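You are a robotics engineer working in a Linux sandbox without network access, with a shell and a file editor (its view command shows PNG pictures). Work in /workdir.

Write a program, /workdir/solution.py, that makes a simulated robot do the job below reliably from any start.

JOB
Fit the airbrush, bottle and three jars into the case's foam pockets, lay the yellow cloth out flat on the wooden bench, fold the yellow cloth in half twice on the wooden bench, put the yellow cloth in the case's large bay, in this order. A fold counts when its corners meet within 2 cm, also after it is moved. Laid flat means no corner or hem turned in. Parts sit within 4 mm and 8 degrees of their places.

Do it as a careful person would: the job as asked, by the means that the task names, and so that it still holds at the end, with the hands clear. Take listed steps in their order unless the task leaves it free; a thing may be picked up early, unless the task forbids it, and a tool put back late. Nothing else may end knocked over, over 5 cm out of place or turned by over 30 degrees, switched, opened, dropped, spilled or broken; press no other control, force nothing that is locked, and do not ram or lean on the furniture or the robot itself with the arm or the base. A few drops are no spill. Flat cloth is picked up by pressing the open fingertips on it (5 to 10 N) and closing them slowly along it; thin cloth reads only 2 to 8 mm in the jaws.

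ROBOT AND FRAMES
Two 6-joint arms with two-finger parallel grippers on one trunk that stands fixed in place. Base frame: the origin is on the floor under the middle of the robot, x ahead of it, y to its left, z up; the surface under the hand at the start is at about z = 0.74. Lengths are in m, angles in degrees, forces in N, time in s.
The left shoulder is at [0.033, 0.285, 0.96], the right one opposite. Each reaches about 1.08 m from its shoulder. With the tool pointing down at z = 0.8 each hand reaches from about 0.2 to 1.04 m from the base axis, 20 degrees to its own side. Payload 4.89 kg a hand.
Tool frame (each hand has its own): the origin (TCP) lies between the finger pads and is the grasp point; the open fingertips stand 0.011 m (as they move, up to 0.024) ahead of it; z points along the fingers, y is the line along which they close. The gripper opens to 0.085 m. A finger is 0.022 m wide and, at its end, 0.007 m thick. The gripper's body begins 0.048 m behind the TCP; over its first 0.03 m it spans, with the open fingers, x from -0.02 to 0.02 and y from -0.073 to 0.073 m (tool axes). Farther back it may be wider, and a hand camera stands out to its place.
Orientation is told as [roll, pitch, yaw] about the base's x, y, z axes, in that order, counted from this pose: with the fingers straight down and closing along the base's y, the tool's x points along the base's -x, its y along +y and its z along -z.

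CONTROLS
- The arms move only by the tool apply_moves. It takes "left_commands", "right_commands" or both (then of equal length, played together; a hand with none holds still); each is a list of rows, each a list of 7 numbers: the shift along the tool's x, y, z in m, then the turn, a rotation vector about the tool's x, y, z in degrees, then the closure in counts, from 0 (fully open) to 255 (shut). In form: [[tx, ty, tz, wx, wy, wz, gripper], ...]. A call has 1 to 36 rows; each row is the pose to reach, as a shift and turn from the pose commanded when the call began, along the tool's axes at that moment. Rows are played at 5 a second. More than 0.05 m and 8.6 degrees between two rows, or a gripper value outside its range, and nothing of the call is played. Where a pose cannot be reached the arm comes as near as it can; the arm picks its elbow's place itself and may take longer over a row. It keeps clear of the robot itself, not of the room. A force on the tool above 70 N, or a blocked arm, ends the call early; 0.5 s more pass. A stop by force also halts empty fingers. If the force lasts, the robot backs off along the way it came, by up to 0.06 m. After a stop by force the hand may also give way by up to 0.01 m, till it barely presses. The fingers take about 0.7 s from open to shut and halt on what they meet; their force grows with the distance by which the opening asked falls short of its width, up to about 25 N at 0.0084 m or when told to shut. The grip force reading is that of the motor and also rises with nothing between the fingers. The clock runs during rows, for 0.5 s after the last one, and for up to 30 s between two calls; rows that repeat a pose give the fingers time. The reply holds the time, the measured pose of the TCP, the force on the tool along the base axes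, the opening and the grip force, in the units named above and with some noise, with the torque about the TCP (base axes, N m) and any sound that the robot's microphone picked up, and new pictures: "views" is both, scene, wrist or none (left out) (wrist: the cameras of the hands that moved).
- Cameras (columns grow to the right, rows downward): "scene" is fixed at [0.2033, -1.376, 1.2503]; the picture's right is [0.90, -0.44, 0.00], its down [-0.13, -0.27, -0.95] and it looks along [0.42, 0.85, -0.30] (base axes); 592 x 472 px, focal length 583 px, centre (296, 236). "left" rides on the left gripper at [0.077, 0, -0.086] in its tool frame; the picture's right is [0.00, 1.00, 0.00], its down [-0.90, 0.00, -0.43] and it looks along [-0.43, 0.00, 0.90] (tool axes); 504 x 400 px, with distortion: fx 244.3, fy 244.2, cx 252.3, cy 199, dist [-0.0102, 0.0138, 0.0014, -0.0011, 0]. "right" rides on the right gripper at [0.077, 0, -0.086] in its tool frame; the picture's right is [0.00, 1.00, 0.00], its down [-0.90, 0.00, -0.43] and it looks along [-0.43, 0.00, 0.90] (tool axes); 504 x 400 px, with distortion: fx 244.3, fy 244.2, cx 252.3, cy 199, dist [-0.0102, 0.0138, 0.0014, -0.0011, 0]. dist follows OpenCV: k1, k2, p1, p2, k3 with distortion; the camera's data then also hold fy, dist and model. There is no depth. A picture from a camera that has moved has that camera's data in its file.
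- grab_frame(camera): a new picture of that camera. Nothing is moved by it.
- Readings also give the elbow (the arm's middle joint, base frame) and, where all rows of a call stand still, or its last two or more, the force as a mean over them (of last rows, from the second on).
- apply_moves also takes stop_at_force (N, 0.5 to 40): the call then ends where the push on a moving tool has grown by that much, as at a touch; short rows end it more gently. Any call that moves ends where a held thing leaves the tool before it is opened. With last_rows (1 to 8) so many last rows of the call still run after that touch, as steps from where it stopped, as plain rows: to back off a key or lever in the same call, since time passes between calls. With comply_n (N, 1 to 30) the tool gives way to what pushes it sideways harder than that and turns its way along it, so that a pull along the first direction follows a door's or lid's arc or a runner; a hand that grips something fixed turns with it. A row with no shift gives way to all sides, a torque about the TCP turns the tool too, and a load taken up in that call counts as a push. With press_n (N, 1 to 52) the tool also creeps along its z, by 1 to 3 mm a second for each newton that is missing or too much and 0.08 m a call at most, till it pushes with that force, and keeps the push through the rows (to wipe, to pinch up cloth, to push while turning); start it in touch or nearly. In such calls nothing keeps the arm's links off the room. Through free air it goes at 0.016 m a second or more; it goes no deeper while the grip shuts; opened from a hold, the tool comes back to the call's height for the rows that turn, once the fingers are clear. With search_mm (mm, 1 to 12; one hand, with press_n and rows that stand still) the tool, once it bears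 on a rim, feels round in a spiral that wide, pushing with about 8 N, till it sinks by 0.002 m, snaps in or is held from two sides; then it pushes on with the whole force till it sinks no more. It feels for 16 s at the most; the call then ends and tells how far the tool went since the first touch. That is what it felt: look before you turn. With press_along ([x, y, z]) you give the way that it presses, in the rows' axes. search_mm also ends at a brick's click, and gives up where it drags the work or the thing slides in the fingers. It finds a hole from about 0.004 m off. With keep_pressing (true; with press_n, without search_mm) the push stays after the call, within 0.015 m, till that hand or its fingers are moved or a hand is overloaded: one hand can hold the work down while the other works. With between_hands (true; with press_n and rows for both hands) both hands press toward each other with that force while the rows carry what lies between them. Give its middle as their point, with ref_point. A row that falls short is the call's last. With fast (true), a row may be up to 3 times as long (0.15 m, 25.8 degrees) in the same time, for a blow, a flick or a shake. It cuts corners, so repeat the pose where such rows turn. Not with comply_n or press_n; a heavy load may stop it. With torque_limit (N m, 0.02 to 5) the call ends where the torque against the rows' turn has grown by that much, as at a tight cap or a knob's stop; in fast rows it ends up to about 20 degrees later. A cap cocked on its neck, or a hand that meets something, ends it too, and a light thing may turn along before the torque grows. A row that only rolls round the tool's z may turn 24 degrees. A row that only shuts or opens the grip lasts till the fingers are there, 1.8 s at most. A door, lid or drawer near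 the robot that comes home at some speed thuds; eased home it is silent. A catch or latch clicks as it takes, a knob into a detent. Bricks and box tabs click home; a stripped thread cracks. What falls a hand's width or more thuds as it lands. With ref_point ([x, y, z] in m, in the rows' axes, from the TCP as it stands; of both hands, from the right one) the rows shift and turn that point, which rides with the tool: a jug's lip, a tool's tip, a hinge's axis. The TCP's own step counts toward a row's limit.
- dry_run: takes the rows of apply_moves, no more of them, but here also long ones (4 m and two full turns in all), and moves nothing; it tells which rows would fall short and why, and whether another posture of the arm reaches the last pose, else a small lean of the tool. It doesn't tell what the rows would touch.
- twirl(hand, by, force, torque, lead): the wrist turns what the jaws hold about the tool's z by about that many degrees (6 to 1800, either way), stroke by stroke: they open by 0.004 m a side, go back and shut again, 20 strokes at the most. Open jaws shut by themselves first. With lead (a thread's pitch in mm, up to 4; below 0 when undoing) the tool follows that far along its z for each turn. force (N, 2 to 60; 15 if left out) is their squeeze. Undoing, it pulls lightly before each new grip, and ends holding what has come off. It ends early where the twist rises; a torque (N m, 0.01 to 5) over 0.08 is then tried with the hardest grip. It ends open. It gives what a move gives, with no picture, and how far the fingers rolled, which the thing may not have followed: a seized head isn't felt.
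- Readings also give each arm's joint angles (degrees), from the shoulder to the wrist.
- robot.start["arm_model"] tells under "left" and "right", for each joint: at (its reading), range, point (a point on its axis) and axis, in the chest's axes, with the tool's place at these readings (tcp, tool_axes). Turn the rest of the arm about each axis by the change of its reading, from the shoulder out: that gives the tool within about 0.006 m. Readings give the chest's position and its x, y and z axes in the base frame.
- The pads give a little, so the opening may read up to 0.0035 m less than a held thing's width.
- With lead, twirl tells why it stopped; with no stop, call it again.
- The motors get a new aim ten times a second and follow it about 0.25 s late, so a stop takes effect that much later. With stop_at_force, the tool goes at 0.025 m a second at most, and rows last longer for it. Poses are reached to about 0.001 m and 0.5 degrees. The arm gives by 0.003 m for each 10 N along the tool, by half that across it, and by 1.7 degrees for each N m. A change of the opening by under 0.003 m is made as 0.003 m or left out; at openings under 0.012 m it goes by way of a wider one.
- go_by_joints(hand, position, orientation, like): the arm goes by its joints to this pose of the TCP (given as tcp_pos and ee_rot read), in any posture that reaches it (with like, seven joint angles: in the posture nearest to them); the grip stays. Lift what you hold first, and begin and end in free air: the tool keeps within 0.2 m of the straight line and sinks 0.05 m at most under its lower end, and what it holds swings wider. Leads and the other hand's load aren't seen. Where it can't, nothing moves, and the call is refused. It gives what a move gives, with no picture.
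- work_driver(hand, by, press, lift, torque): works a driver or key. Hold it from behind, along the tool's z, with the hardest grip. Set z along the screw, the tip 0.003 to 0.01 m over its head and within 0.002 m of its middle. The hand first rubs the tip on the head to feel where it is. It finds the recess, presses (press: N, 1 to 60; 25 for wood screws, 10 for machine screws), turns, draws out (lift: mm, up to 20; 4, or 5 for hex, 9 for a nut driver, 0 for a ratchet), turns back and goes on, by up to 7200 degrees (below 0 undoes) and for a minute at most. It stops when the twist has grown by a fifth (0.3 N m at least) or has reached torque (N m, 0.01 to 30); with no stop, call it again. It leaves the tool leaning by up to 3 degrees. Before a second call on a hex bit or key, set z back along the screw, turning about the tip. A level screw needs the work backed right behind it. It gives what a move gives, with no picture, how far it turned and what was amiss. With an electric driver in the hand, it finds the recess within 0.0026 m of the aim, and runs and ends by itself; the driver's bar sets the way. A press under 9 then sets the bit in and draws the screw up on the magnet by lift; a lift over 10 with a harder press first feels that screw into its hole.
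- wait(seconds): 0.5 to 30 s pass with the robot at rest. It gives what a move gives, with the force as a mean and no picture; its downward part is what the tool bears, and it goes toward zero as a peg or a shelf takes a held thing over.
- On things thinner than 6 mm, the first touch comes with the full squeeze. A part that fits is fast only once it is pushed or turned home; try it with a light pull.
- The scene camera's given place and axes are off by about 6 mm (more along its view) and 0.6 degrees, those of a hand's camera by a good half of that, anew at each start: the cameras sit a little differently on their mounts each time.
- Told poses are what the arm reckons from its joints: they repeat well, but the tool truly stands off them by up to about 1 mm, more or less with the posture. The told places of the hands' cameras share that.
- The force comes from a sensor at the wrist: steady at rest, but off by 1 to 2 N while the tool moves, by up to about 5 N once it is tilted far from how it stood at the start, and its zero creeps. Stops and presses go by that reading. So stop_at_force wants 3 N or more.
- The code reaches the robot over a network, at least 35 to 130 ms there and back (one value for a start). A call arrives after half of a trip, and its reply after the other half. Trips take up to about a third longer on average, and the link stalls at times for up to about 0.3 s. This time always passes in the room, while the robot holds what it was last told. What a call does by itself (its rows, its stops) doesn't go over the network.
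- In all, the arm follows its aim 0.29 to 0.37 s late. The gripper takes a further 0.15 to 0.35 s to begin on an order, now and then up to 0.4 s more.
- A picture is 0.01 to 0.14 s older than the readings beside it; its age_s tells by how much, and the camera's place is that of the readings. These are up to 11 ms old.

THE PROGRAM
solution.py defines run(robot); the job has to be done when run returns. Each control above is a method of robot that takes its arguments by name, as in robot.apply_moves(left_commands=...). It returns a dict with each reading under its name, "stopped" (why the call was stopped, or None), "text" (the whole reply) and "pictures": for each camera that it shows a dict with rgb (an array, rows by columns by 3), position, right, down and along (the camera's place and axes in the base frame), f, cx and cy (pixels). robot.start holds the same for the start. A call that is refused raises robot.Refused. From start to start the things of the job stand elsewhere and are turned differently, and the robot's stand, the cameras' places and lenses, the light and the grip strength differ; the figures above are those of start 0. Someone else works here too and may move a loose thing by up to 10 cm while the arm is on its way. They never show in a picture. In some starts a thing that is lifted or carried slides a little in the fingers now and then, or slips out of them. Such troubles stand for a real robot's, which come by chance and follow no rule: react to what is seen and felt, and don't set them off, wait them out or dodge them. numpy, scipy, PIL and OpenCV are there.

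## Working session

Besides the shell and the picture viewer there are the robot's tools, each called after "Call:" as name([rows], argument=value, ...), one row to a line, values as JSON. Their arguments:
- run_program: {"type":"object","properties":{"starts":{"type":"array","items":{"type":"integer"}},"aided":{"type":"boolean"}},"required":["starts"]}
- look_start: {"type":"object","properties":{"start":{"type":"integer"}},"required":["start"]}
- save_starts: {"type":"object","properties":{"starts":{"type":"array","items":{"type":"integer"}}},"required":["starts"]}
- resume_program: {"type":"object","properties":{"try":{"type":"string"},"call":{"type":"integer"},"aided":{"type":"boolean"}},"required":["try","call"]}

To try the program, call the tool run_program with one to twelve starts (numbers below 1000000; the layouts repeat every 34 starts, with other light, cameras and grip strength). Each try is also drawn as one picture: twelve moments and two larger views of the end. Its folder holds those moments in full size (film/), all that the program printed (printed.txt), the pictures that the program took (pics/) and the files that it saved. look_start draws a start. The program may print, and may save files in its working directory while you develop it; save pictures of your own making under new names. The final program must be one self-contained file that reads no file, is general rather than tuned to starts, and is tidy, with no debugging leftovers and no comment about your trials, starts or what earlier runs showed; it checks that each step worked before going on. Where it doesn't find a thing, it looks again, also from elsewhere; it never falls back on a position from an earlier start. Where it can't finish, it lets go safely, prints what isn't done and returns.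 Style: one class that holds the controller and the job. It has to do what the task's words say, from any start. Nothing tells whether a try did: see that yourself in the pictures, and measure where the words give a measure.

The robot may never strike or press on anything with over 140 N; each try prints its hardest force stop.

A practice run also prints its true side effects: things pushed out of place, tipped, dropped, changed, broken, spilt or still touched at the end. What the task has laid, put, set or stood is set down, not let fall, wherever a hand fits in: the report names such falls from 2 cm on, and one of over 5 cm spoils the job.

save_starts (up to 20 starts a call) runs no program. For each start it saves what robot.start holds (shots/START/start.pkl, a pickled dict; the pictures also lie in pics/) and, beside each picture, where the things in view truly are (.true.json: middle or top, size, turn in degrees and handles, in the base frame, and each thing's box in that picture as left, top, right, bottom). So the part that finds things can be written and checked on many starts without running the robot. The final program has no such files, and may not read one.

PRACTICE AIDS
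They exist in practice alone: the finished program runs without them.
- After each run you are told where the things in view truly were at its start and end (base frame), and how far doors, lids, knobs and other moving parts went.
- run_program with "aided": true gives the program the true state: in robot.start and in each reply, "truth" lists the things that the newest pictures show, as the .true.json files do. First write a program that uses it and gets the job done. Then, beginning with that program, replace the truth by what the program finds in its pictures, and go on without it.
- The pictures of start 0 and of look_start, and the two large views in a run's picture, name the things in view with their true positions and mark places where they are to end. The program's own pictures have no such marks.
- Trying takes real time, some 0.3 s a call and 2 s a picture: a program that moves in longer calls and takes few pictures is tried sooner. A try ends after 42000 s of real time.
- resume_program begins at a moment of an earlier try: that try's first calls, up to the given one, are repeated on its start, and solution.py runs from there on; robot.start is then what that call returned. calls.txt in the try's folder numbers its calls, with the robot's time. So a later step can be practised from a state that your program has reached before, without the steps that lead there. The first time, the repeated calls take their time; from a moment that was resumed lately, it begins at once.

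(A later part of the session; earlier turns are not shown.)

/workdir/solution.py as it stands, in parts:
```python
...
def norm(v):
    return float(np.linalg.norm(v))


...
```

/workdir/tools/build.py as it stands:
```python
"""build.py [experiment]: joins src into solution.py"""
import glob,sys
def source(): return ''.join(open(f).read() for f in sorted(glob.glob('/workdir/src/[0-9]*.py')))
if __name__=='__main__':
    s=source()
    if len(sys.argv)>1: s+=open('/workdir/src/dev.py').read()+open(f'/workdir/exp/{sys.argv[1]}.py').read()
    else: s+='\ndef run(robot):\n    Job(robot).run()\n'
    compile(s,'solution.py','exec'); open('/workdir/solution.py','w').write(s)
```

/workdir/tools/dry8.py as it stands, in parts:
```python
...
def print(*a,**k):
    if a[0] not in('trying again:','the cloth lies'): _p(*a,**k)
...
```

Call:
run_program(starts=[409,410,412,413,415,416,418,419,421,422], aided=false)

```text
start 409: the program crashed; ended at 2648 s after 1321 calls; force stops 0; side effects: polish cloth is still touched; picture: runs/074_start409/film.png
truly, at the start (base frame, m): airbrush case middle [0.598, -0.149, 0.755], turned 5.0 degrees; airbrush middle [0.443, 0.42, 0.755], turned -79.0 degrees; mixing jar middle [0.46, 0.577, 0.756], turned 11.0 degrees; mixing jar middle [0.559, 0.584, 0.756], turned -167.0 degrees; mixing jar middle [0.579, 0.497, 0.771], turned -79.0 degrees; cleaner bottle middle [0.531, 0.353, 0.79], turned 48.0 degrees; yellow cloth middle [0.624, 0.199, 0.766], its own corners [[0.605, 0.173, 0.745], [0.681, 0.086, 0.742], [0.578, 0.276, 0.772], [0.572, 0.309, 0.741]], 20% lying open; wooden bench top [0.745, 0.095, 0.74], turned -90.0 degrees; case's large bay top [0.592, -0.084, 0.744], turned 5.0 degrees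; airbrush board middle [0.507, 0.432, 0.744], turned -79.0 degrees; teal club t-shirt middle [0.847, 0.482, 0.784], its own corners (two of the hem, then the upper outer ends) [[0.753, 0.474, 0.743], [0.858, 0.502, 0.742], [0.766, 0.354, 0.752], [0.778, 0.542, 0.741]], the middle of its top edge [0.957, 0.451, 0.744], 12% lying open
truly, at the end (base frame, m): airbrush case middle [0.597, -0.15, 0.755], turned 6.0 degrees; airbrush middle [0.606, -0.278, 0.759], turned 6.0 degrees; mixing jar middle [0.517, -0.224, 0.775], turned 112.0 degrees; mixing jar middle [0.572, -0.218, 0.775], turned -99.0 degrees; mixing jar middle [0.627, -0.213, 0.775], turned -103.0 degrees; cleaner bottle middle [0.686, -0.209, 0.794], turned -5.0 degrees; yellow cloth middle [0.449, 0.343, 0.751], its own corners [[0.546, 0.17, 0.741], [0.533, 0.371, 0.741], [0.427, 0.436, 0.751], [0.379, 0.31, 0.745]], 33% lying open; wooden bench top [0.745, 0.095, 0.74], turned -90.0 degrees; case's large bay top [0.591, -0.084, 0.744], turned 6.0 degrees; airbrush board middle [0.498, 0.468, 0.744], turned -78.0 degrees; teal club t-shirt middle [0.847, 0.482, 0.784], its own corners (two of the hem, then the upper outer ends) [[0.753, 0.474, 0.743], [0.858, 0.502, 0.742], [0.766, 0.354, 0.752], [0.778, 0.542, 0.741]], the middle of its top edge [0.957, 0.451, 0.744], 12% lying open
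th
    self.put_cloth_away()
    ~~~~~~~~~~~~~~~~~~~^^
  File "solution.py", line 2587, in put_cloth_away
    self.flatten(shape, vain)
    ~~~~~~~~~~~~^^^^^^^^^^^^^
  File "solution.py", line 2544, in flatten
    self.open_out(shape)
    ~~~~~~~~~~~~~^^^^^^^
  File "solution.py", line 2236, in open_out
    if not any(self.spread({hand: tip, self.holding: held}, shape, 0.29, twins and tip is corners[0]) for tip in corners):
           ~~~^^^^^^^^^^^^^^^^^^^^^^^^^^^^^^^^^^^^^^^^^^^^^^^^^^^^^^^^^^^^^^^^^^^^^^^^^^^^^^^^^^^^^^^^^^^^^^^^^^^^^^^^^^^
  File "solution.py", line 2236, in <genexpr>
    if not any(self.spread({hand: tip, self.holding: held}, shape, 0.29, twins and tip is corners[0]) for tip in corners):
               ~~~~~~~~~~~^^^^^^^^^^^^^^^^^^^^^^^^^^^^^^^^^^^^^^^^^^^^^^^^^^^^^^^^^^^^^^^^^^^^^^^^^^^
  File "solution.py", line 2335, in spread
    self.carry_to(start)
    ~~~~~~~~~~~~~^^^^^^^
  File "solution.py", line 2154, in carry_to
    return self.move(targets, speed=0.16, turn_speed=34)
           ~~~~~~~~~^^^^^^^^^^^^^^^^^^^^^^^^^^^^^^^^^^^^
  File "solution.py", line 1117, in move
    return self.play(self.plan(targets, speed, turn_speed), **options)
           ~~~~~~~~~^^^^^^^^^^^^^^^^^^^^^^^^^^^^^^^^^^^^^^^^^^^^^^^^^^
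  File "solution.py", line 1101, in play
    reply = self.robot.apply_moves(**commands, **options)
            ^^^^^^^^^^^^^^^^^^^^^^
  File "solution.py", line 2630, in __getattr__
    raise TimeUp
<run_path>.TimeUp

During handling of the above exception, another exception occurred:

Traceback (most recent call last):
  File "solution.py", line 2637, in run
    job.put_down()
    ~~~~~~~~~~~~^^
  File "solution.py", line 1200, in put_down
    self.jaws(hands, max(map(self.opening, hands)) + 0.025, rows=3)
    ~~~~~~~~~^^^^^^^^^^^^^^^^^^^^^^^^^^^^^^^^^^^^^^^^^^^^^^^^^^^^^^
  File "solution.py", line 1190, in jaws
    return self.play({hand: [self.pose(hand)] * rows for hand in hands}, closures, **options)
           ~~~~~~~~~^^^^^^^^^^^^^^^^^^^^^^^^^^^^^^^^^^^^^^^^^^^^^^^^^^^^^^^^^^^^^^^^^^^^^^^^^
  File "solution.py", line 1101, in play
    reply = self.robot.apply_moves(**commands, **options)
            ^^^^^^^^^^^^^^^^^^^^^^
  File "solution.py", line 2630, in __getattr__
    raise TimeUp
<run_path>.TimeUp

start 410: the program ran to its end; ended at 2289 s after 1171 calls; force stops 1, the hardest at 94 N; side effects: none; picture: runs/074_start410/film.png
truly, at the start (base frame, m): airbrush case middle [0.455, -0.26, 0.755], turned -176.0 degrees; airbrush middle [0.329, 0.294, 0.755], turned 11.0 degrees; mixing jar middle [0.481, 0.526, 0.756], turned -178.0 degrees; mixing jar middle [0.561, 0.483, 0.771], turned -72.0 degrees; mixing jar middle [0.614, 0.397, 0.756], turned -93.0 degrees; cleaner bottle middle [0.544, 0.228, 0.759], turned 1.0 degrees; yellow cloth middle [0.531, 0.077, 0.765], its own corners [[0.521, 0.06, 0.745], [0.605, -0.02, 0.743], [0.513, 0.168, 0.761], [0.513, 0.194, 0.741]], 20% lying open; wooden bench top [0.645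, 0.045, 0.74], turned -90.0 degrees; case's large bay top [0.46, -0.325, 0.744], turned -176.0 degrees; airbrush board middle [0.445, 0.385, 0.744], turned -90.0 degrees; teal club t-shirt middle [0.747, 0.432, 0.784], its own corners (two of the hem, then the upper outer ends) [[0.653, 0.424, 0.743], [0.758, 0.452, 0.742], [0.666, 0.304, 0.752], [0.678, 0.492, 0.741]], the middle of its top edge [0.857, 0.401, 0.744], 12% lying open
truly, at the end (base frame, m): airbrush case middle [0.46, -0.261, 0.755], turned -175.0 degrees; airbrush middle [0.453, -0.129, 0.759], turned -175.0 degrees; mixing jar middle [0.485, -0.192, 0.775], turned -165.0 degrees; mixing jar middle [0.429, -0.197, 0.775], turned 109.0 degrees; mixing jar middle [0.541, -0.186, 0.775], turned -13.0 degrees; cleaner bottle middle [0.37, -0.201, 0.794], turned -172.0 degrees; yellow cloth middle [0.576, 0.102, 0.743], its own corners [[0.488, -0.062, 0.741], [0.402, 0.241, 0.741], [0.726, 0.271, 0.747], [0.748, -0.041, 0.75]], 92% lying open; wooden bench top [0.645, 0.045, 0.74], turned -90.0 degrees; case's large bay top [0.466, -0.327, 0.744], turned -175.0 degrees; hut roof middle [0.568, -0.695, 0.772], turned -90.0 degrees; end wall middle [0.64, -0.695, 0.776], turned -90.0 degrees; door wall middle [0.692, -0.695, 0.776], turned -90.0 degrees; hut parts board middle [0.67, -0.695, 0.75], turned -90.0 degrees; end wall middle [0.744, -0.695, 0.776], turned -90.0 degrees
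trying again: the jaws missed the jar
the cloth lies flat
the cloth lies folded once
the cloth lies folded twice
the cloth lies flat
the cloth lies folded once
CUT SHORT by the practice time limit; the job is not done

start 412: the program ran to its end; ended at 2462 s after 1263 calls; force stops 0; side effects: none; picture: runs/074_start412/film.png
truly, at the start (base frame, m): airbrush case middle [0.549, -0.249, 0.755], turned -4.0 degrees; airbrush middle [0.479, 0.435, 0.755], turned -90.0 degrees; mixing jar middle [0.59, 0.586, 0.756], turned 174.0 degrees; mixing jar middle [0.523, 0.291, 0.756], turned 178.0 degrees; mixing jar middle [0.554, 0.493, 0.771], turned 97.0 degrees; cleaner bottle middle [0.717, 0.281, 0.759], turned -136.0 degrees; yellow cloth middle [0.605, 0.13, 0.768], its own corners [[0.584, 0.122, 0.745], [0.64, 0.034, 0.741], [0.594, 0.212, 0.773], [0.559, 0.239, 0.741]], 19% lying open; wooden bench top [0.745, 0.095, 0.74], turned -90.0 degrees; case's large bay top [0.554, -0.183, 0.744], turned -4.0 degrees; airbrush board middle [0.545, 0.435, 0.744], turned -90.0 degrees; teal club t-shirt middle [0.847, 0.482, 0.784], its own corners (two of the hem, then the upper outer ends) [[0.753, 0.474, 0.743], [0.858, 0.502, 0.742], [0.766, 0.354, 0.752], [0.778, 0.542, 0.741]], the middle of its top edge [0.957, 0.451, 0.744], 12% lying open
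truly, at the end (base frame, m): airbrush case middle [0.549, -0.248, 0.755], turned -4.0 degrees; airbrush middle [0.537, -0.377, 0.759], turned -4.0 degrees; mixing jar middle [0.458, -0.307, 0.775], turned 20.0 degrees; mixing jar middle [0.569, -0.315, 0.775], turned 74.0 degrees; mixing jar middle [0.513, -0.312, 0.775], turned 63.0 degrees; cleaner bottle middle [0.629, -0.322, 0.794], turned -60.0 degrees; yellow cloth middle [0.588, 0.064, 0.744], its own corners [[0.761, 0.119, 0.746], [0.746, 0.134, 0.757], [0.426, 0.147, 0.749], [0.429, 0.145, 0.746]], 50% lying open; wooden bench top [0.745, 0.095, 0.74], turned -90.0 degrees; case's large bay top [0.554, -0.183, 0.744], turned -4.0 degrees
trying again: the jar was lost on the way
trying again: the jar was lost on the way
trying again: the jaws missed the jar
the cloth lies flat
the cloth lies folded once
the cloth lies folded twice
the cloth lies flat
the cloth lies folded once
the cloth lies folded twice
the cloth lies flat
CUT SHORT by the practice time limit; the job is not done

start 413: the program ran to its end; ended at 2519 s after 1178 calls; force stops 0; side effects: none; picture: runs/074_start413/film.png
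truly, at the start (base frame, m): airbrush case middle [0.651, -0.158, 0.755], turned -155.0 degrees; airbrush middle [0.623, 0.487, 0.755], turned -106.0 degrees; mixing jar middle [0.73, 0.52, 0.771], turned -71.0 degrees; mixing jar middle [0.778, 0.377, 0.771], turned -39.0 degrees; mixing jar middle [0.779, 0.495, 0.771], turned -106.0 degrees; cleaner bottle middle [0.681, 0.399, 0.79], turned 8.0 degrees; yellow cloth middle [0.69, 0.136, 0.768], its own corners [[0.652, 0.119, 0.744], [0.746, 0.044, 0.741], [0.685, 0.218, 0.761], [0.664, 0.264, 0.741]], 20% lying open; wooden bench top [0.845, 0.145, 0.74], turned -90.0 degrees; case's large bay top [0.679, -0.218, 0.744], turned -155.0 degrees; airbrush board middle [0.686, 0.469, 0.744], turned -106.0 degrees
truly, at the end (base frame, m): airbrush case middle [0.688, -0.243, 0.755], turned -153.0 degrees; airbrush middle [0.633, -0.126, 0.759], turned -153.0 degrees; mixing jar middle [0.638, -0.196, 0.775], turned 120.0 degrees; mixing jar middle [0.687, -0.17, 0.775], turned 143.0 degrees; mixing jar middle [0.736, -0.144, 0.775], turned 87.0 degrees; cleaner bottle middle [0.583, -0.221, 0.794], turned -164.0 degrees; yellow cloth middle [0.567, 0.168, 0.746], its own corners [[0.708, 0.108, 0.741], [0.53, -0.025, 0.741], [0.715, 0.229, 0.741], [0.52, 0.382, 0.741]], 52% lying open; wooden bench top [0.845, 0.145, 0.74], turned -90.0 degrees; case's large bay top [0.718, -0.302, 0.744], turned -153.0 degrees; hut roof middle [0.768, -0.595, 0.772], turned -90.0 degrees; end wall middle [0.84, -0.595, 0.776], turned -90.0 degrees; door wall middle [0.892, -0.595, 0.776], turned -90.0 degrees; hut parts board middle [0.87, -0.595, 0.75], turned -90.0 degrees; end wall middle [0.944, -0.595, 0.776], turned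 -90.0 degrees; window wall middle [0.996, -0.595, 0.776], turned -90.0 degrees
trying again: the fingers met something on the way to the airbrush
trying again: the bottle was lost on the way
trying again: the jar was lost on the way
the cloth lies flat
the cloth lies folded once
CUT SHORT by the practice time limit; the job is not done

start 415: the program ran to its end; ended at 1303 s after 686 calls; force stops 0; side effects: none; picture: runs/074_start415/film.png
truly, at the start (base frame, m): airbrush case middle [0.685, -0.194, 0.755], turned 175.0 degrees; airbrush middle [0.579, 0.435, 0.755], turned -90.0 degrees; mixing jar middle [0.686, 0.524, 0.771], turned -161.0 degrees; mixing jar middle [0.524, 0.287, 0.756], turned 0.0 degrees; mixing jar middle [0.659, 0.375, 0.771], turned -23.0 degrees; cleaner bottle middle [0.834, 0.342, 0.76], turned 84.0 degrees; yellow cloth middle [0.641, 0.171, 0.768], its own corners [[0.631, 0.152, 0.741], [0.712, 0.068, 0.746], [0.605, 0.219, 0.756], [0.607, 0.294, 0.741]], 19% lying open; wooden bench top [0.845, 0.095, 0.74], turned -90.0 degrees; case's large bay top [0.679, -0.26, 0.744], turned 175.0 degrees; airbrush board middle [0.645, 0.435, 0.744], turned -90.0 degrees
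truly, at the end (base frame, m): airbrush case middle [0.688, -0.192, 0.755], turned 174.0 degrees; airbrush middle [0.706, -0.065, 0.759], turned 174.0 degrees; mixing jar middle [0.728, -0.129, 0.775], turned -1.0 degrees; mixing jar middle [0.783, -0.135, 0.775], turned -2.0 degrees; mixing jar middle [0.673, -0.124, 0.775], turned 137.0 degrees; cleaner bottle middle [0.613, -0.115, 0.794], turned -33.0 degrees; yellow cloth middle [0.679, -0.262, 0.749], its own corners [[0.583, -0.31, 0.745], [0.575, -0.299, 0.745], [0.58, -0.321, 0.745], [0.582, -0.306, 0.746]], 27% lying open; wooden bench top [0.845, 0.095, 0.74], turned -90.0 degrees; case's large bay top [0.681, -0.257, 0.744], turned 174.0 degrees; airbrush board middle [0.645, 0.471, 0.744], turned -90.0 degrees
the cloth lies flat
the cloth lies folded once
the cloth lies folded twice

start 416: the program ran to its end; ended at 1369 s after 778 calls; force stops 0; side effects: none; picture: runs/074_start416/film.png
truly, at the start (base frame, m): airbrush case middle [0.465, -0.162, 0.755], turned 11.0 degrees; airbrush middle [0.329, 0.317, 0.753], turned -41.0 degrees; mixing jar middle [0.533, 0.529, 0.756], turned 179.0 degrees; mixing jar middle [0.442, 0.455, 0.771], turned -5.0 degrees; mixing jar middle [0.541, 0.237, 0.756], turned -176.0 degrees; cleaner bottle middle [0.56, 0.375, 0.79], turned 152.0 degrees; yellow cloth middle [0.478, 0.113, 0.765], its own corners [[0.434, 0.112, 0.741], [0.518, 0.043, 0.753], [0.49, 0.21, 0.772], [0.464, 0.224, 0.741]], 17% lying open; wooden bench top [0.645, 0.045, 0.74], turned -90.0 degrees; case's large bay top [0.453, -0.097, 0.744], turned 11.0 degrees; airbrush board middle [0.452, 0.379, 0.744], turned -87.0 degrees; teal club t-shirt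 middle [0.747, 0.432, 0.784], its own corners (two of the hem, then the upper outer ends) [[0.653, 0.424, 0.743], [0.758, 0.452, 0.742], [0.666, 0.304, 0.752], [0.678, 0.492, 0.741]], the middle of its top edge [0.857, 0.401, 0.744], 12% lying open
truly, at the end (base frame, m): airbrush case middle [0.467, -0.159, 0.755], turned 11.0 degrees; airbrush middle [0.487, -0.285, 0.759], turned 11.0 degrees; mixing jar middle [0.393, -0.24, 0.775], turned 74.0 degrees; mixing jar middle [0.503, -0.22, 0.775], turned -23.0 degrees; mixing jar middle [0.448, -0.229, 0.775], turned 140.0 degrees; cleaner bottle middle [0.561, -0.21, 0.794], turned 149.0 degrees; yellow cloth middle [0.436, -0.085, 0.75], its own corners [[0.532, -0.131, 0.749], [0.536, -0.136, 0.747], [0.536, -0.142, 0.745], [0.524, -0.144, 0.745]], 25% lying open; wooden bench top [0.645, 0.045, 0.74], turned -90.0 degrees; case's large bay top [0.455, -0.094, 0.744], turned 11.0 degrees; airbrush board middle [0.45, 0.416, 0.744], turned -87.0 degrees; hut roof middle [0.568, -0.695, 0.772], turned -90.0 degrees; end wall middle [0.64, -0.695, 0.776], turned -90.0 degrees; door wall middle [0.692, -0.695, 0.776], turned -90.0 degrees; teal club t-shirt middle [0.747, 0.432, 0.784], its own corners (two of the hem, then the upper outer ends) [[0.653, 0.424, 0.743], [0.758, 0.452, 0.742], [0.667, 0.303, 0.751], [0.678, 0.492, 0.741]], the middle of its top edge [0.857, 0.401, 0.744], 12% lying open; hut parts board middle [0.67, -0.695, 0.75], turned -90.0 degrees; end wall middle [0.744, -0.695, 0.776], turned -90.0 degrees
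trying again: the airbrush was lost on the way
trying again: the jar was lost on the way
trying again: the jar was lost on the way
trying again: the jar was lost on the way
the cloth lies flat
the cloth lies folded once
the cloth lies folded twice

start 418: the program ran to its end; ended at 2533 s after 1205 calls; force stops 0; side effects: none; picture: runs/074_start418/film.png
truly, at the start (base frame, m): airbrush case middle [0.676, -0.232, 0.755], turned 168.0 degrees; airbrush middle [0.527, 0.421, 0.755], turned -91.0 degrees; mixing jar middle [0.759, 0.381, 0.756], turned 86.0 degrees; mixing jar middle [0.6, 0.34, 0.771], turned -140.0 degrees; mixing jar middle [0.676, 0.566, 0.756], turned 3.0 degrees; cleaner bottle middle [0.653, 0.44, 0.79], turned 174.0 degrees; yellow cloth middle [0.758, 0.124, 0.766], its own corners [[0.728, 0.135, 0.741], [0.798, 0.035, 0.745], [0.764, 0.217, 0.77], [0.727, 0.242, 0.741]], 17% lying open; wooden bench top [0.845, 0.095, 0.74], turned -90.0 degrees; case's large bay top [0.662, -0.297, 0.744], turned 168.0 degrees; airbrush board middle [0.592, 0.42, 0.744], turned -91.0 degrees; teal club t-shirt middle [0.947, 0.482, 0.784], its own corners (two of the hem, then the upper outer ends) [[0.853, 0.474, 0.743], [0.958, 0.501, 0.742], [0.866, 0.354, 0.752], [0.878, 0.542, 0.741]], the middle of its top edge [1.057, 0.451, 0.744], 12% lying open
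truly, at the end (base frame, m): airbrush case middle [0.67, -0.26, 0.755], turned 168.0 degrees; airbrush middle [0.7, -0.134, 0.759], turned 168.0 degrees; mixing jar middle [0.714, -0.201, 0.775], turned -37.0 degrees; mixing jar middle [0.661, -0.19, 0.775], turned 27.0 degrees; mixing jar middle [0.769, -0.213, 0.775], turned 29.0 degrees; cleaner bottle middle [0.601, -0.175, 0.794], turned -32.0 degrees; yellow cloth middle [0.575, 0.054, 0.761], its own corners [[0.504, 0.091, 0.757], [0.585, -0.007, 0.741], [0.553, -0.016, 0.763], [0.537, 0.053, 0.757]], 14% lying open; wooden bench top [0.845, 0.095, 0.74], turned -90.0 degrees; case's large bay top [0.656, -0.324, 0.744], turned 168.0 degrees; airbrush board middle [0.591, 0.454, 0.744], turned -90.0 degrees
the cloth lies flat
the cloth lies folded once
the cloth lies flat
CUT SHORT by the practice time limit; the job is not done

start 419: the program crashed; ended at 2304 s after 1165 calls; force stops 0; side effects: polish cloth is still touched; picture: runs/074_start419/film.png
truly, at the start (base frame, m): airbrush case middle [0.512, -0.269, 0.755], turned -165.0 degrees; airbrush middle [0.39, 0.326, 0.755], turned -82.0 degrees; mixing jar middle [0.624, 0.419, 0.763], turned 165.0 degrees; mixing jar middle [0.629, 0.246, 0.763], turned -12.0 degrees; mixing jar middle [0.511, 0.201, 0.756], turned -174.0 degrees; cleaner bottle middle [0.468, 0.376, 0.79], turned 56.0 degrees; yellow cloth middle [0.594, 0.015, 0.772], its own corners [[0.567, 0.0, 0.741], [0.622, -0.09, 0.743], [0.603, 0.087, 0.777], [0.585, 0.135, 0.741]], 20% lying open; wooden bench top [0.695, -0.005, 0.74], turned -90.0 degrees; case's large bay top [0.529, -0.333, 0.744], turned -165.0 degrees; teal club t-shirt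 middle [0.797, 0.382, 0.784], its own corners (two of the hem, then the upper outer ends) [[0.703, 0.374, 0.743], [0.808, 0.402, 0.742], [0.716, 0.254, 0.752], [0.728, 0.442, 0.741]], the middle of its top edge [0.907, 0.351, 0.744], 12% lying open; airbrush board middle [0.455, 0.336, 0.744], turned -82.0 degrees
truly, at the end (base frame, m): airbrush case middle [0.511, -0.272, 0.755], turned -166.0 degrees; airbrush middle [0.483, -0.147, 0.759], turned -166.0 degrees; mixing jar middle [0.525, -0.201, 0.775], turned -17.0 degrees; mixing jar middle [0.472, -0.215, 0.775], turned -177.0 degrees; mixing jar middle [0.58, -0.187, 0.775], turned -17.0 degrees; cleaner bottle middle [0.414, -0.228, 0.794], turned -87.0 degrees; yellow cloth middle [0.407, 0.432, 0.874], its own corners [[0.45, 0.425, 0.751], [0.453, 0.401, 0.968], [0.456, 0.34, 0.938], [0.425, 0.411, 0.749]], 12% lying open; wooden bench top [0.695, -0.005, 0.74], turned -90.0 degrees; case's large bay top [0.527, -0.336, 0.744], turned -166.0 degrees; airbrush board middle [0.449, 0.37, 0.744], turned -81.0 degrees
trying again: the bottle was lost on the way
the cloth lies flat
the cloth lies flat
the cloth lies folded once
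CUT SHORT by the practice time limit; the job is not done
Traceback (most recent call last):
  File "solution.py", line 2634, in run
    try: job.run()
         ~~~~~~~^^
  File "solution.py", line 2615, in run
    steps[0][1]()
    ~~~~~~~~~~~^^
  File "solution.py", line 2596, in do_cloth
    self.put_cloth_away()
    ~~~~~~~~~~~~~~~~~~~^^
  File "solution.py", line 2587, in put_cloth_away
    self.flatten(shape, vain)
    ~~~~~~~~~~~~^^^^^^^^^^^^^
  File "solution.py", line 2544, in flatten
    self.open_out(shape)
    ~~~~~~~~~~~~~^^^^^^^
  File "solution.py", line 2215, in open_out
    grips = {hand: self.pose(hand) for hand in self.find_diagonal(holder)}
                                               ~~~~~~~~~~~~~~~~~~^^^^^^^^
  File "solution.py", line 1931, in find_diagonal
    if self.take_tip(holder, tip):
       ~~~~~~~~~~~~~^^^^^^^^^^^^^
  File "solution.py", line 1878, in take_tip
    self.rest(1.0)
    ~~~~~~~~~^^^^^
  File "solution.py", line 1205, in rest
    self.reading.update(self.robot.wait(seconds=seconds))
                        ^^^^^^^^^^^^^^^
  File "solution.py", line 2630, in __getattr__
    raise TimeUp
<run_path>.TimeUp

During handling of the above exception, another exception occurred:

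Traceback (most recent call last):
  File "solution.py", line 2637, in run
    job.put_down()
    ~~~~~~~~~~~~^^
  File "solution.py", line 1198, in put_down
    self.move(down_to(0.17), speed=0.12)
    ~~~~~~~~~^^^^^^^^^^^^^^^^^^^^^^^^^^^
  File "solution.py", line 1117, in move
    return self.play(self.plan(targets, speed, turn_speed), **options)
           ~~~~~~~~~^^^^^^^^^^^^^^^^^^^^^^^^^^^^^^^^^^^^^^^^^^^^^^^^^^
  File "solution.py", line 1101, in play
    reply = self.robot.apply_moves(**commands, **options)
            ^^^^^^^^^^^^^^^^^^^^^^
  File "solution.py", line 2630, in __getattr__
    raise TimeUp
<run_path>.TimeUp

start 421: the program ran to its end; ended at 1557 s after 814 calls; force stops 0; side effects: none; picture: runs/074_start421/film.png
truly, at the start (base frame, m): airbrush case middle [0.608, -0.224, 0.755], turned -106.0 degrees; airbrush middle [0.529, 0.485, 0.755], turned -90.0 degrees; mixing jar middle [0.52, 0.635, 0.756], turned -6.0 degrees; mixing jar middle [0.649, 0.344, 0.756], turned -179.0 degrees; mixing jar middle [0.711, 0.535, 0.771], turned -114.0 degrees; cleaner bottle middle [0.784, 0.434, 0.759], turned 92.0 degrees; yellow cloth middle [0.619, 0.151, 0.768], its own corners [[0.603, 0.14, 0.741], [0.655, 0.038, 0.754], [0.646, 0.214, 0.775], [0.6, 0.266, 0.741]], 21% lying open; wooden bench top [0.795, 0.145, 0.74], turned -90.0 degrees; case's large bay top [0.672, -0.243, 0.744], turned -106.0 degrees; airbrush board middle [0.595, 0.485, 0.744], turned -90.0 degrees; teal club t-shirt middle [0.897, 0.532, 0.784], its own corners (two of the hem, then the upper outer ends) [[0.803, 0.524, 0.743], [0.908, 0.551, 0.742], [0.816, 0.403, 0.752], [0.828, 0.592, 0.741]], the middle of its top edge [1.007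, 0.501, 0.744], 12% lying open
truly, at the end (base frame, m): airbrush case middle [0.608, -0.222, 0.755], turned -107.0 degrees; airbrush middle [0.486, -0.18, 0.759], turned -107.0 degrees; mixing jar middle [0.57, -0.119, 0.775], turned 173.0 degrees; mixing jar middle [0.554, -0.173, 0.775], turned 126.0 degrees; mixing jar middle [0.537, -0.226, 0.775], turned 124.0 degrees; cleaner bottle middle [0.518, -0.282, 0.794], turned -102.0 degrees; yellow cloth middle [0.665, -0.237, 0.75], its own corners [[0.585, -0.31, 0.745], [0.579, -0.302, 0.745], [0.58, -0.301, 0.756], [0.585, -0.308, 0.755]], 25% lying open; wooden bench top [0.795, 0.145, 0.74], turned -90.0 degrees; case's large bay top [0.671, -0.242, 0.744], turned -107.0 degrees; airbrush board middle [0.595, 0.485, 0.744], turned -90.0 degrees; hut roof middle [0.718, -0.595, 0.772], turned -90.0 degrees
trying again: the jar has moved
trying again: the jar was lost on the way
trying again: the jar was lost on the way
the cloth lies flat
the cloth lies folded once
the cloth lies folded twice

start 422: the program ran to its end; ended at 1603 s after 825 calls; force stops 0; side effects: none; picture: runs/074_start422/film.png
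truly, at the start (base frame, m): airbrush case middle [0.566, -0.315, 0.755], turned -161.0 degrees; airbrush middle [0.422, 0.318, 0.754], turned -34.0 degrees; mixing jar middle [0.581, 0.361, 0.771], turned -29.0 degrees; mixing jar middle [0.559, 0.23, 0.771], turned 147.0 degrees; mixing jar middle [0.647, 0.455, 0.756], turned -179.0 degrees; cleaner bottle middle [0.736, 0.34, 0.76], turned 91.0 degrees; yellow cloth middle [0.544, -0.05, 0.763], its own corners [[0.528, -0.049, 0.743], [0.602, -0.098, 0.751], [0.53, 0.028, 0.775], [0.496, 0.054, 0.741]], 19% lying open; wooden bench top [0.745, -0.005, 0.74], turned -90.0 degrees; case's large bay top [0.588, -0.377, 0.744], turned -161.0 degrees; airbrush board middle [0.548, 0.319, 0.744], turned -93.0 degrees; teal club t-shirt middle [0.847, 0.383, 0.784], its own corners (two of the hem, then the upper outer ends) [[0.753, 0.375, 0.744], [0.857, 0.402, 0.742], [0.766, 0.254, 0.752], [0.778, 0.442, 0.741]], the middle of its top edge [0.957, 0.351, 0.744], 12% lying open
truly, at the end (base frame, m): airbrush case middle [0.562, -0.315, 0.755], turned -161.0 degrees; airbrush middle [0.526, -0.192, 0.759], turned -161.0 degrees; mixing jar middle [0.519, -0.261, 0.775], turned 156.0 degrees; mixing jar middle [0.57, -0.243, 0.775], turned -60.0 degrees; mixing jar middle [0.623, -0.223, 0.775], turned 0.0 degrees; cleaner bottle middle [0.461, -0.278, 0.794], turned -44.0 degrees; yellow cloth middle [0.591, -0.368, 0.749], its own corners [[0.532, -0.46, 0.75], [0.532, -0.462, 0.747], [0.536, -0.468, 0.745], [0.545, -0.464, 0.745]], 26% lying open; wooden bench top [0.745, -0.005, 0.74], turned -90.0 degrees; case's large bay top [0.584, -0.377, 0.744], turned -161.0 degrees; airbrush board middle [0.55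, 0.354, 0.744], turned -93.0 degrees; hut roof middle [0.668, -0.745, 0.772], turned -90.0 degrees
the cloth lies flat
the cloth lies folded once
the cloth lies folded twice
```

```bash
cd /workdir; python3 tools/build.py; cmp solution.py final_v3.py && echo "clean v3 restored"; python3 -c "
import runpy; g=runpy.run_path('solution.py'); print('run' in g)"; diff solution.py runs/074_start415/solution.py | grep -c '^<'; diff solution.py runs/074_start415/solution.py | head -8; grep -n -E "^class |^import |^from " solution.py; grep -n -i -E "open\(|pickle|truth|debug|TimeUp|time\.time|practice" solution.py; tail -3 solution.py
python3 - <<'EOF'
import numpy as np,itertools
C={415:[[0.583,-0.31,0.745],[0.575,-0.299,0.745],[0.58,-0.321,0.745],[0.582,-0.306,0.746]],416:[[0.532,-0.131,0.749],[0.536,-0.136,0.747],[0.536,-0.142,0.745],[0.524,-0.144,0.745]],421:[[0.585,-0.31,0.745],[0.579,-0.302,0.745],[0.58,-0.301,0.756],[0.585,-0.308,0.755]],422:[[0.532,-0.46,0.75],[0.532,-0.462,0.747],[0.536,-0.468,0.745],[0.545,-0.464,0.745]]}
for s,c in C.items():
    c=np.array(c); print(s,round(1000*max(np.linalg.norm(a-b) for a,b in itertools.combinations(c,2)),1))
EOF
grep -c "lost on the way" runs/074_*/printed.txt runs/070_*/printed.txt | sed 's#runs/##; s#/printed.txt##' | tr '\n' ' '; grep -h -v "^ \|^Trace\|^$" runs/074_start409/printed.txt | head -12
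```

```text
clean v3 restored
True
1
2622a2623,2631
> import time
> class TimeUp(Exception): pass
> class Timed:
>     def __init__(s, robot): s.r, s.start, s.Refused, s.end = robot, robot.start, robot.Refused, time.time() + 5400
>     def __getattr__(s, k):
>         if time.time() > s.end:
>             s.end += 120
2:import functools
3:import itertools
4:from types import SimpleNamespace as Record
6:import cv2
7:import numpy as np
8:from scipy import ndimage, optimize
9:from scipy.spatial.transform import Rotation
71:class Trouble(Exception):
903:class Job:

def run(robot):
    Job(robot).run()
415 22.6
416 15.8
421 15.1
422 14.5
074_start409:0 074_start410:0 074_start412:2 074_start413:2 074_start415:0 074_start416:4 074_start418:0 074_start419:1 074_start421:2 074_start422:0 070_start300:0 070_start303:0 070_start306:1 070_start309:1 070_start312:0 070_start315:0 070_start318:2 070_start321:2 070_start324:0 070_start327:1 the cloth lies flat
the cloth lies folded once
trying again: the hanging cloth isn't to be seen
the cloth lies flat
the cloth lies folded once
the cloth lies flat
CUT SHORT by the practice time limit; the job is not done
<run_path>.TimeUp
During handling of the above exception, another exception occurred:
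<run_path>.TimeUp
```

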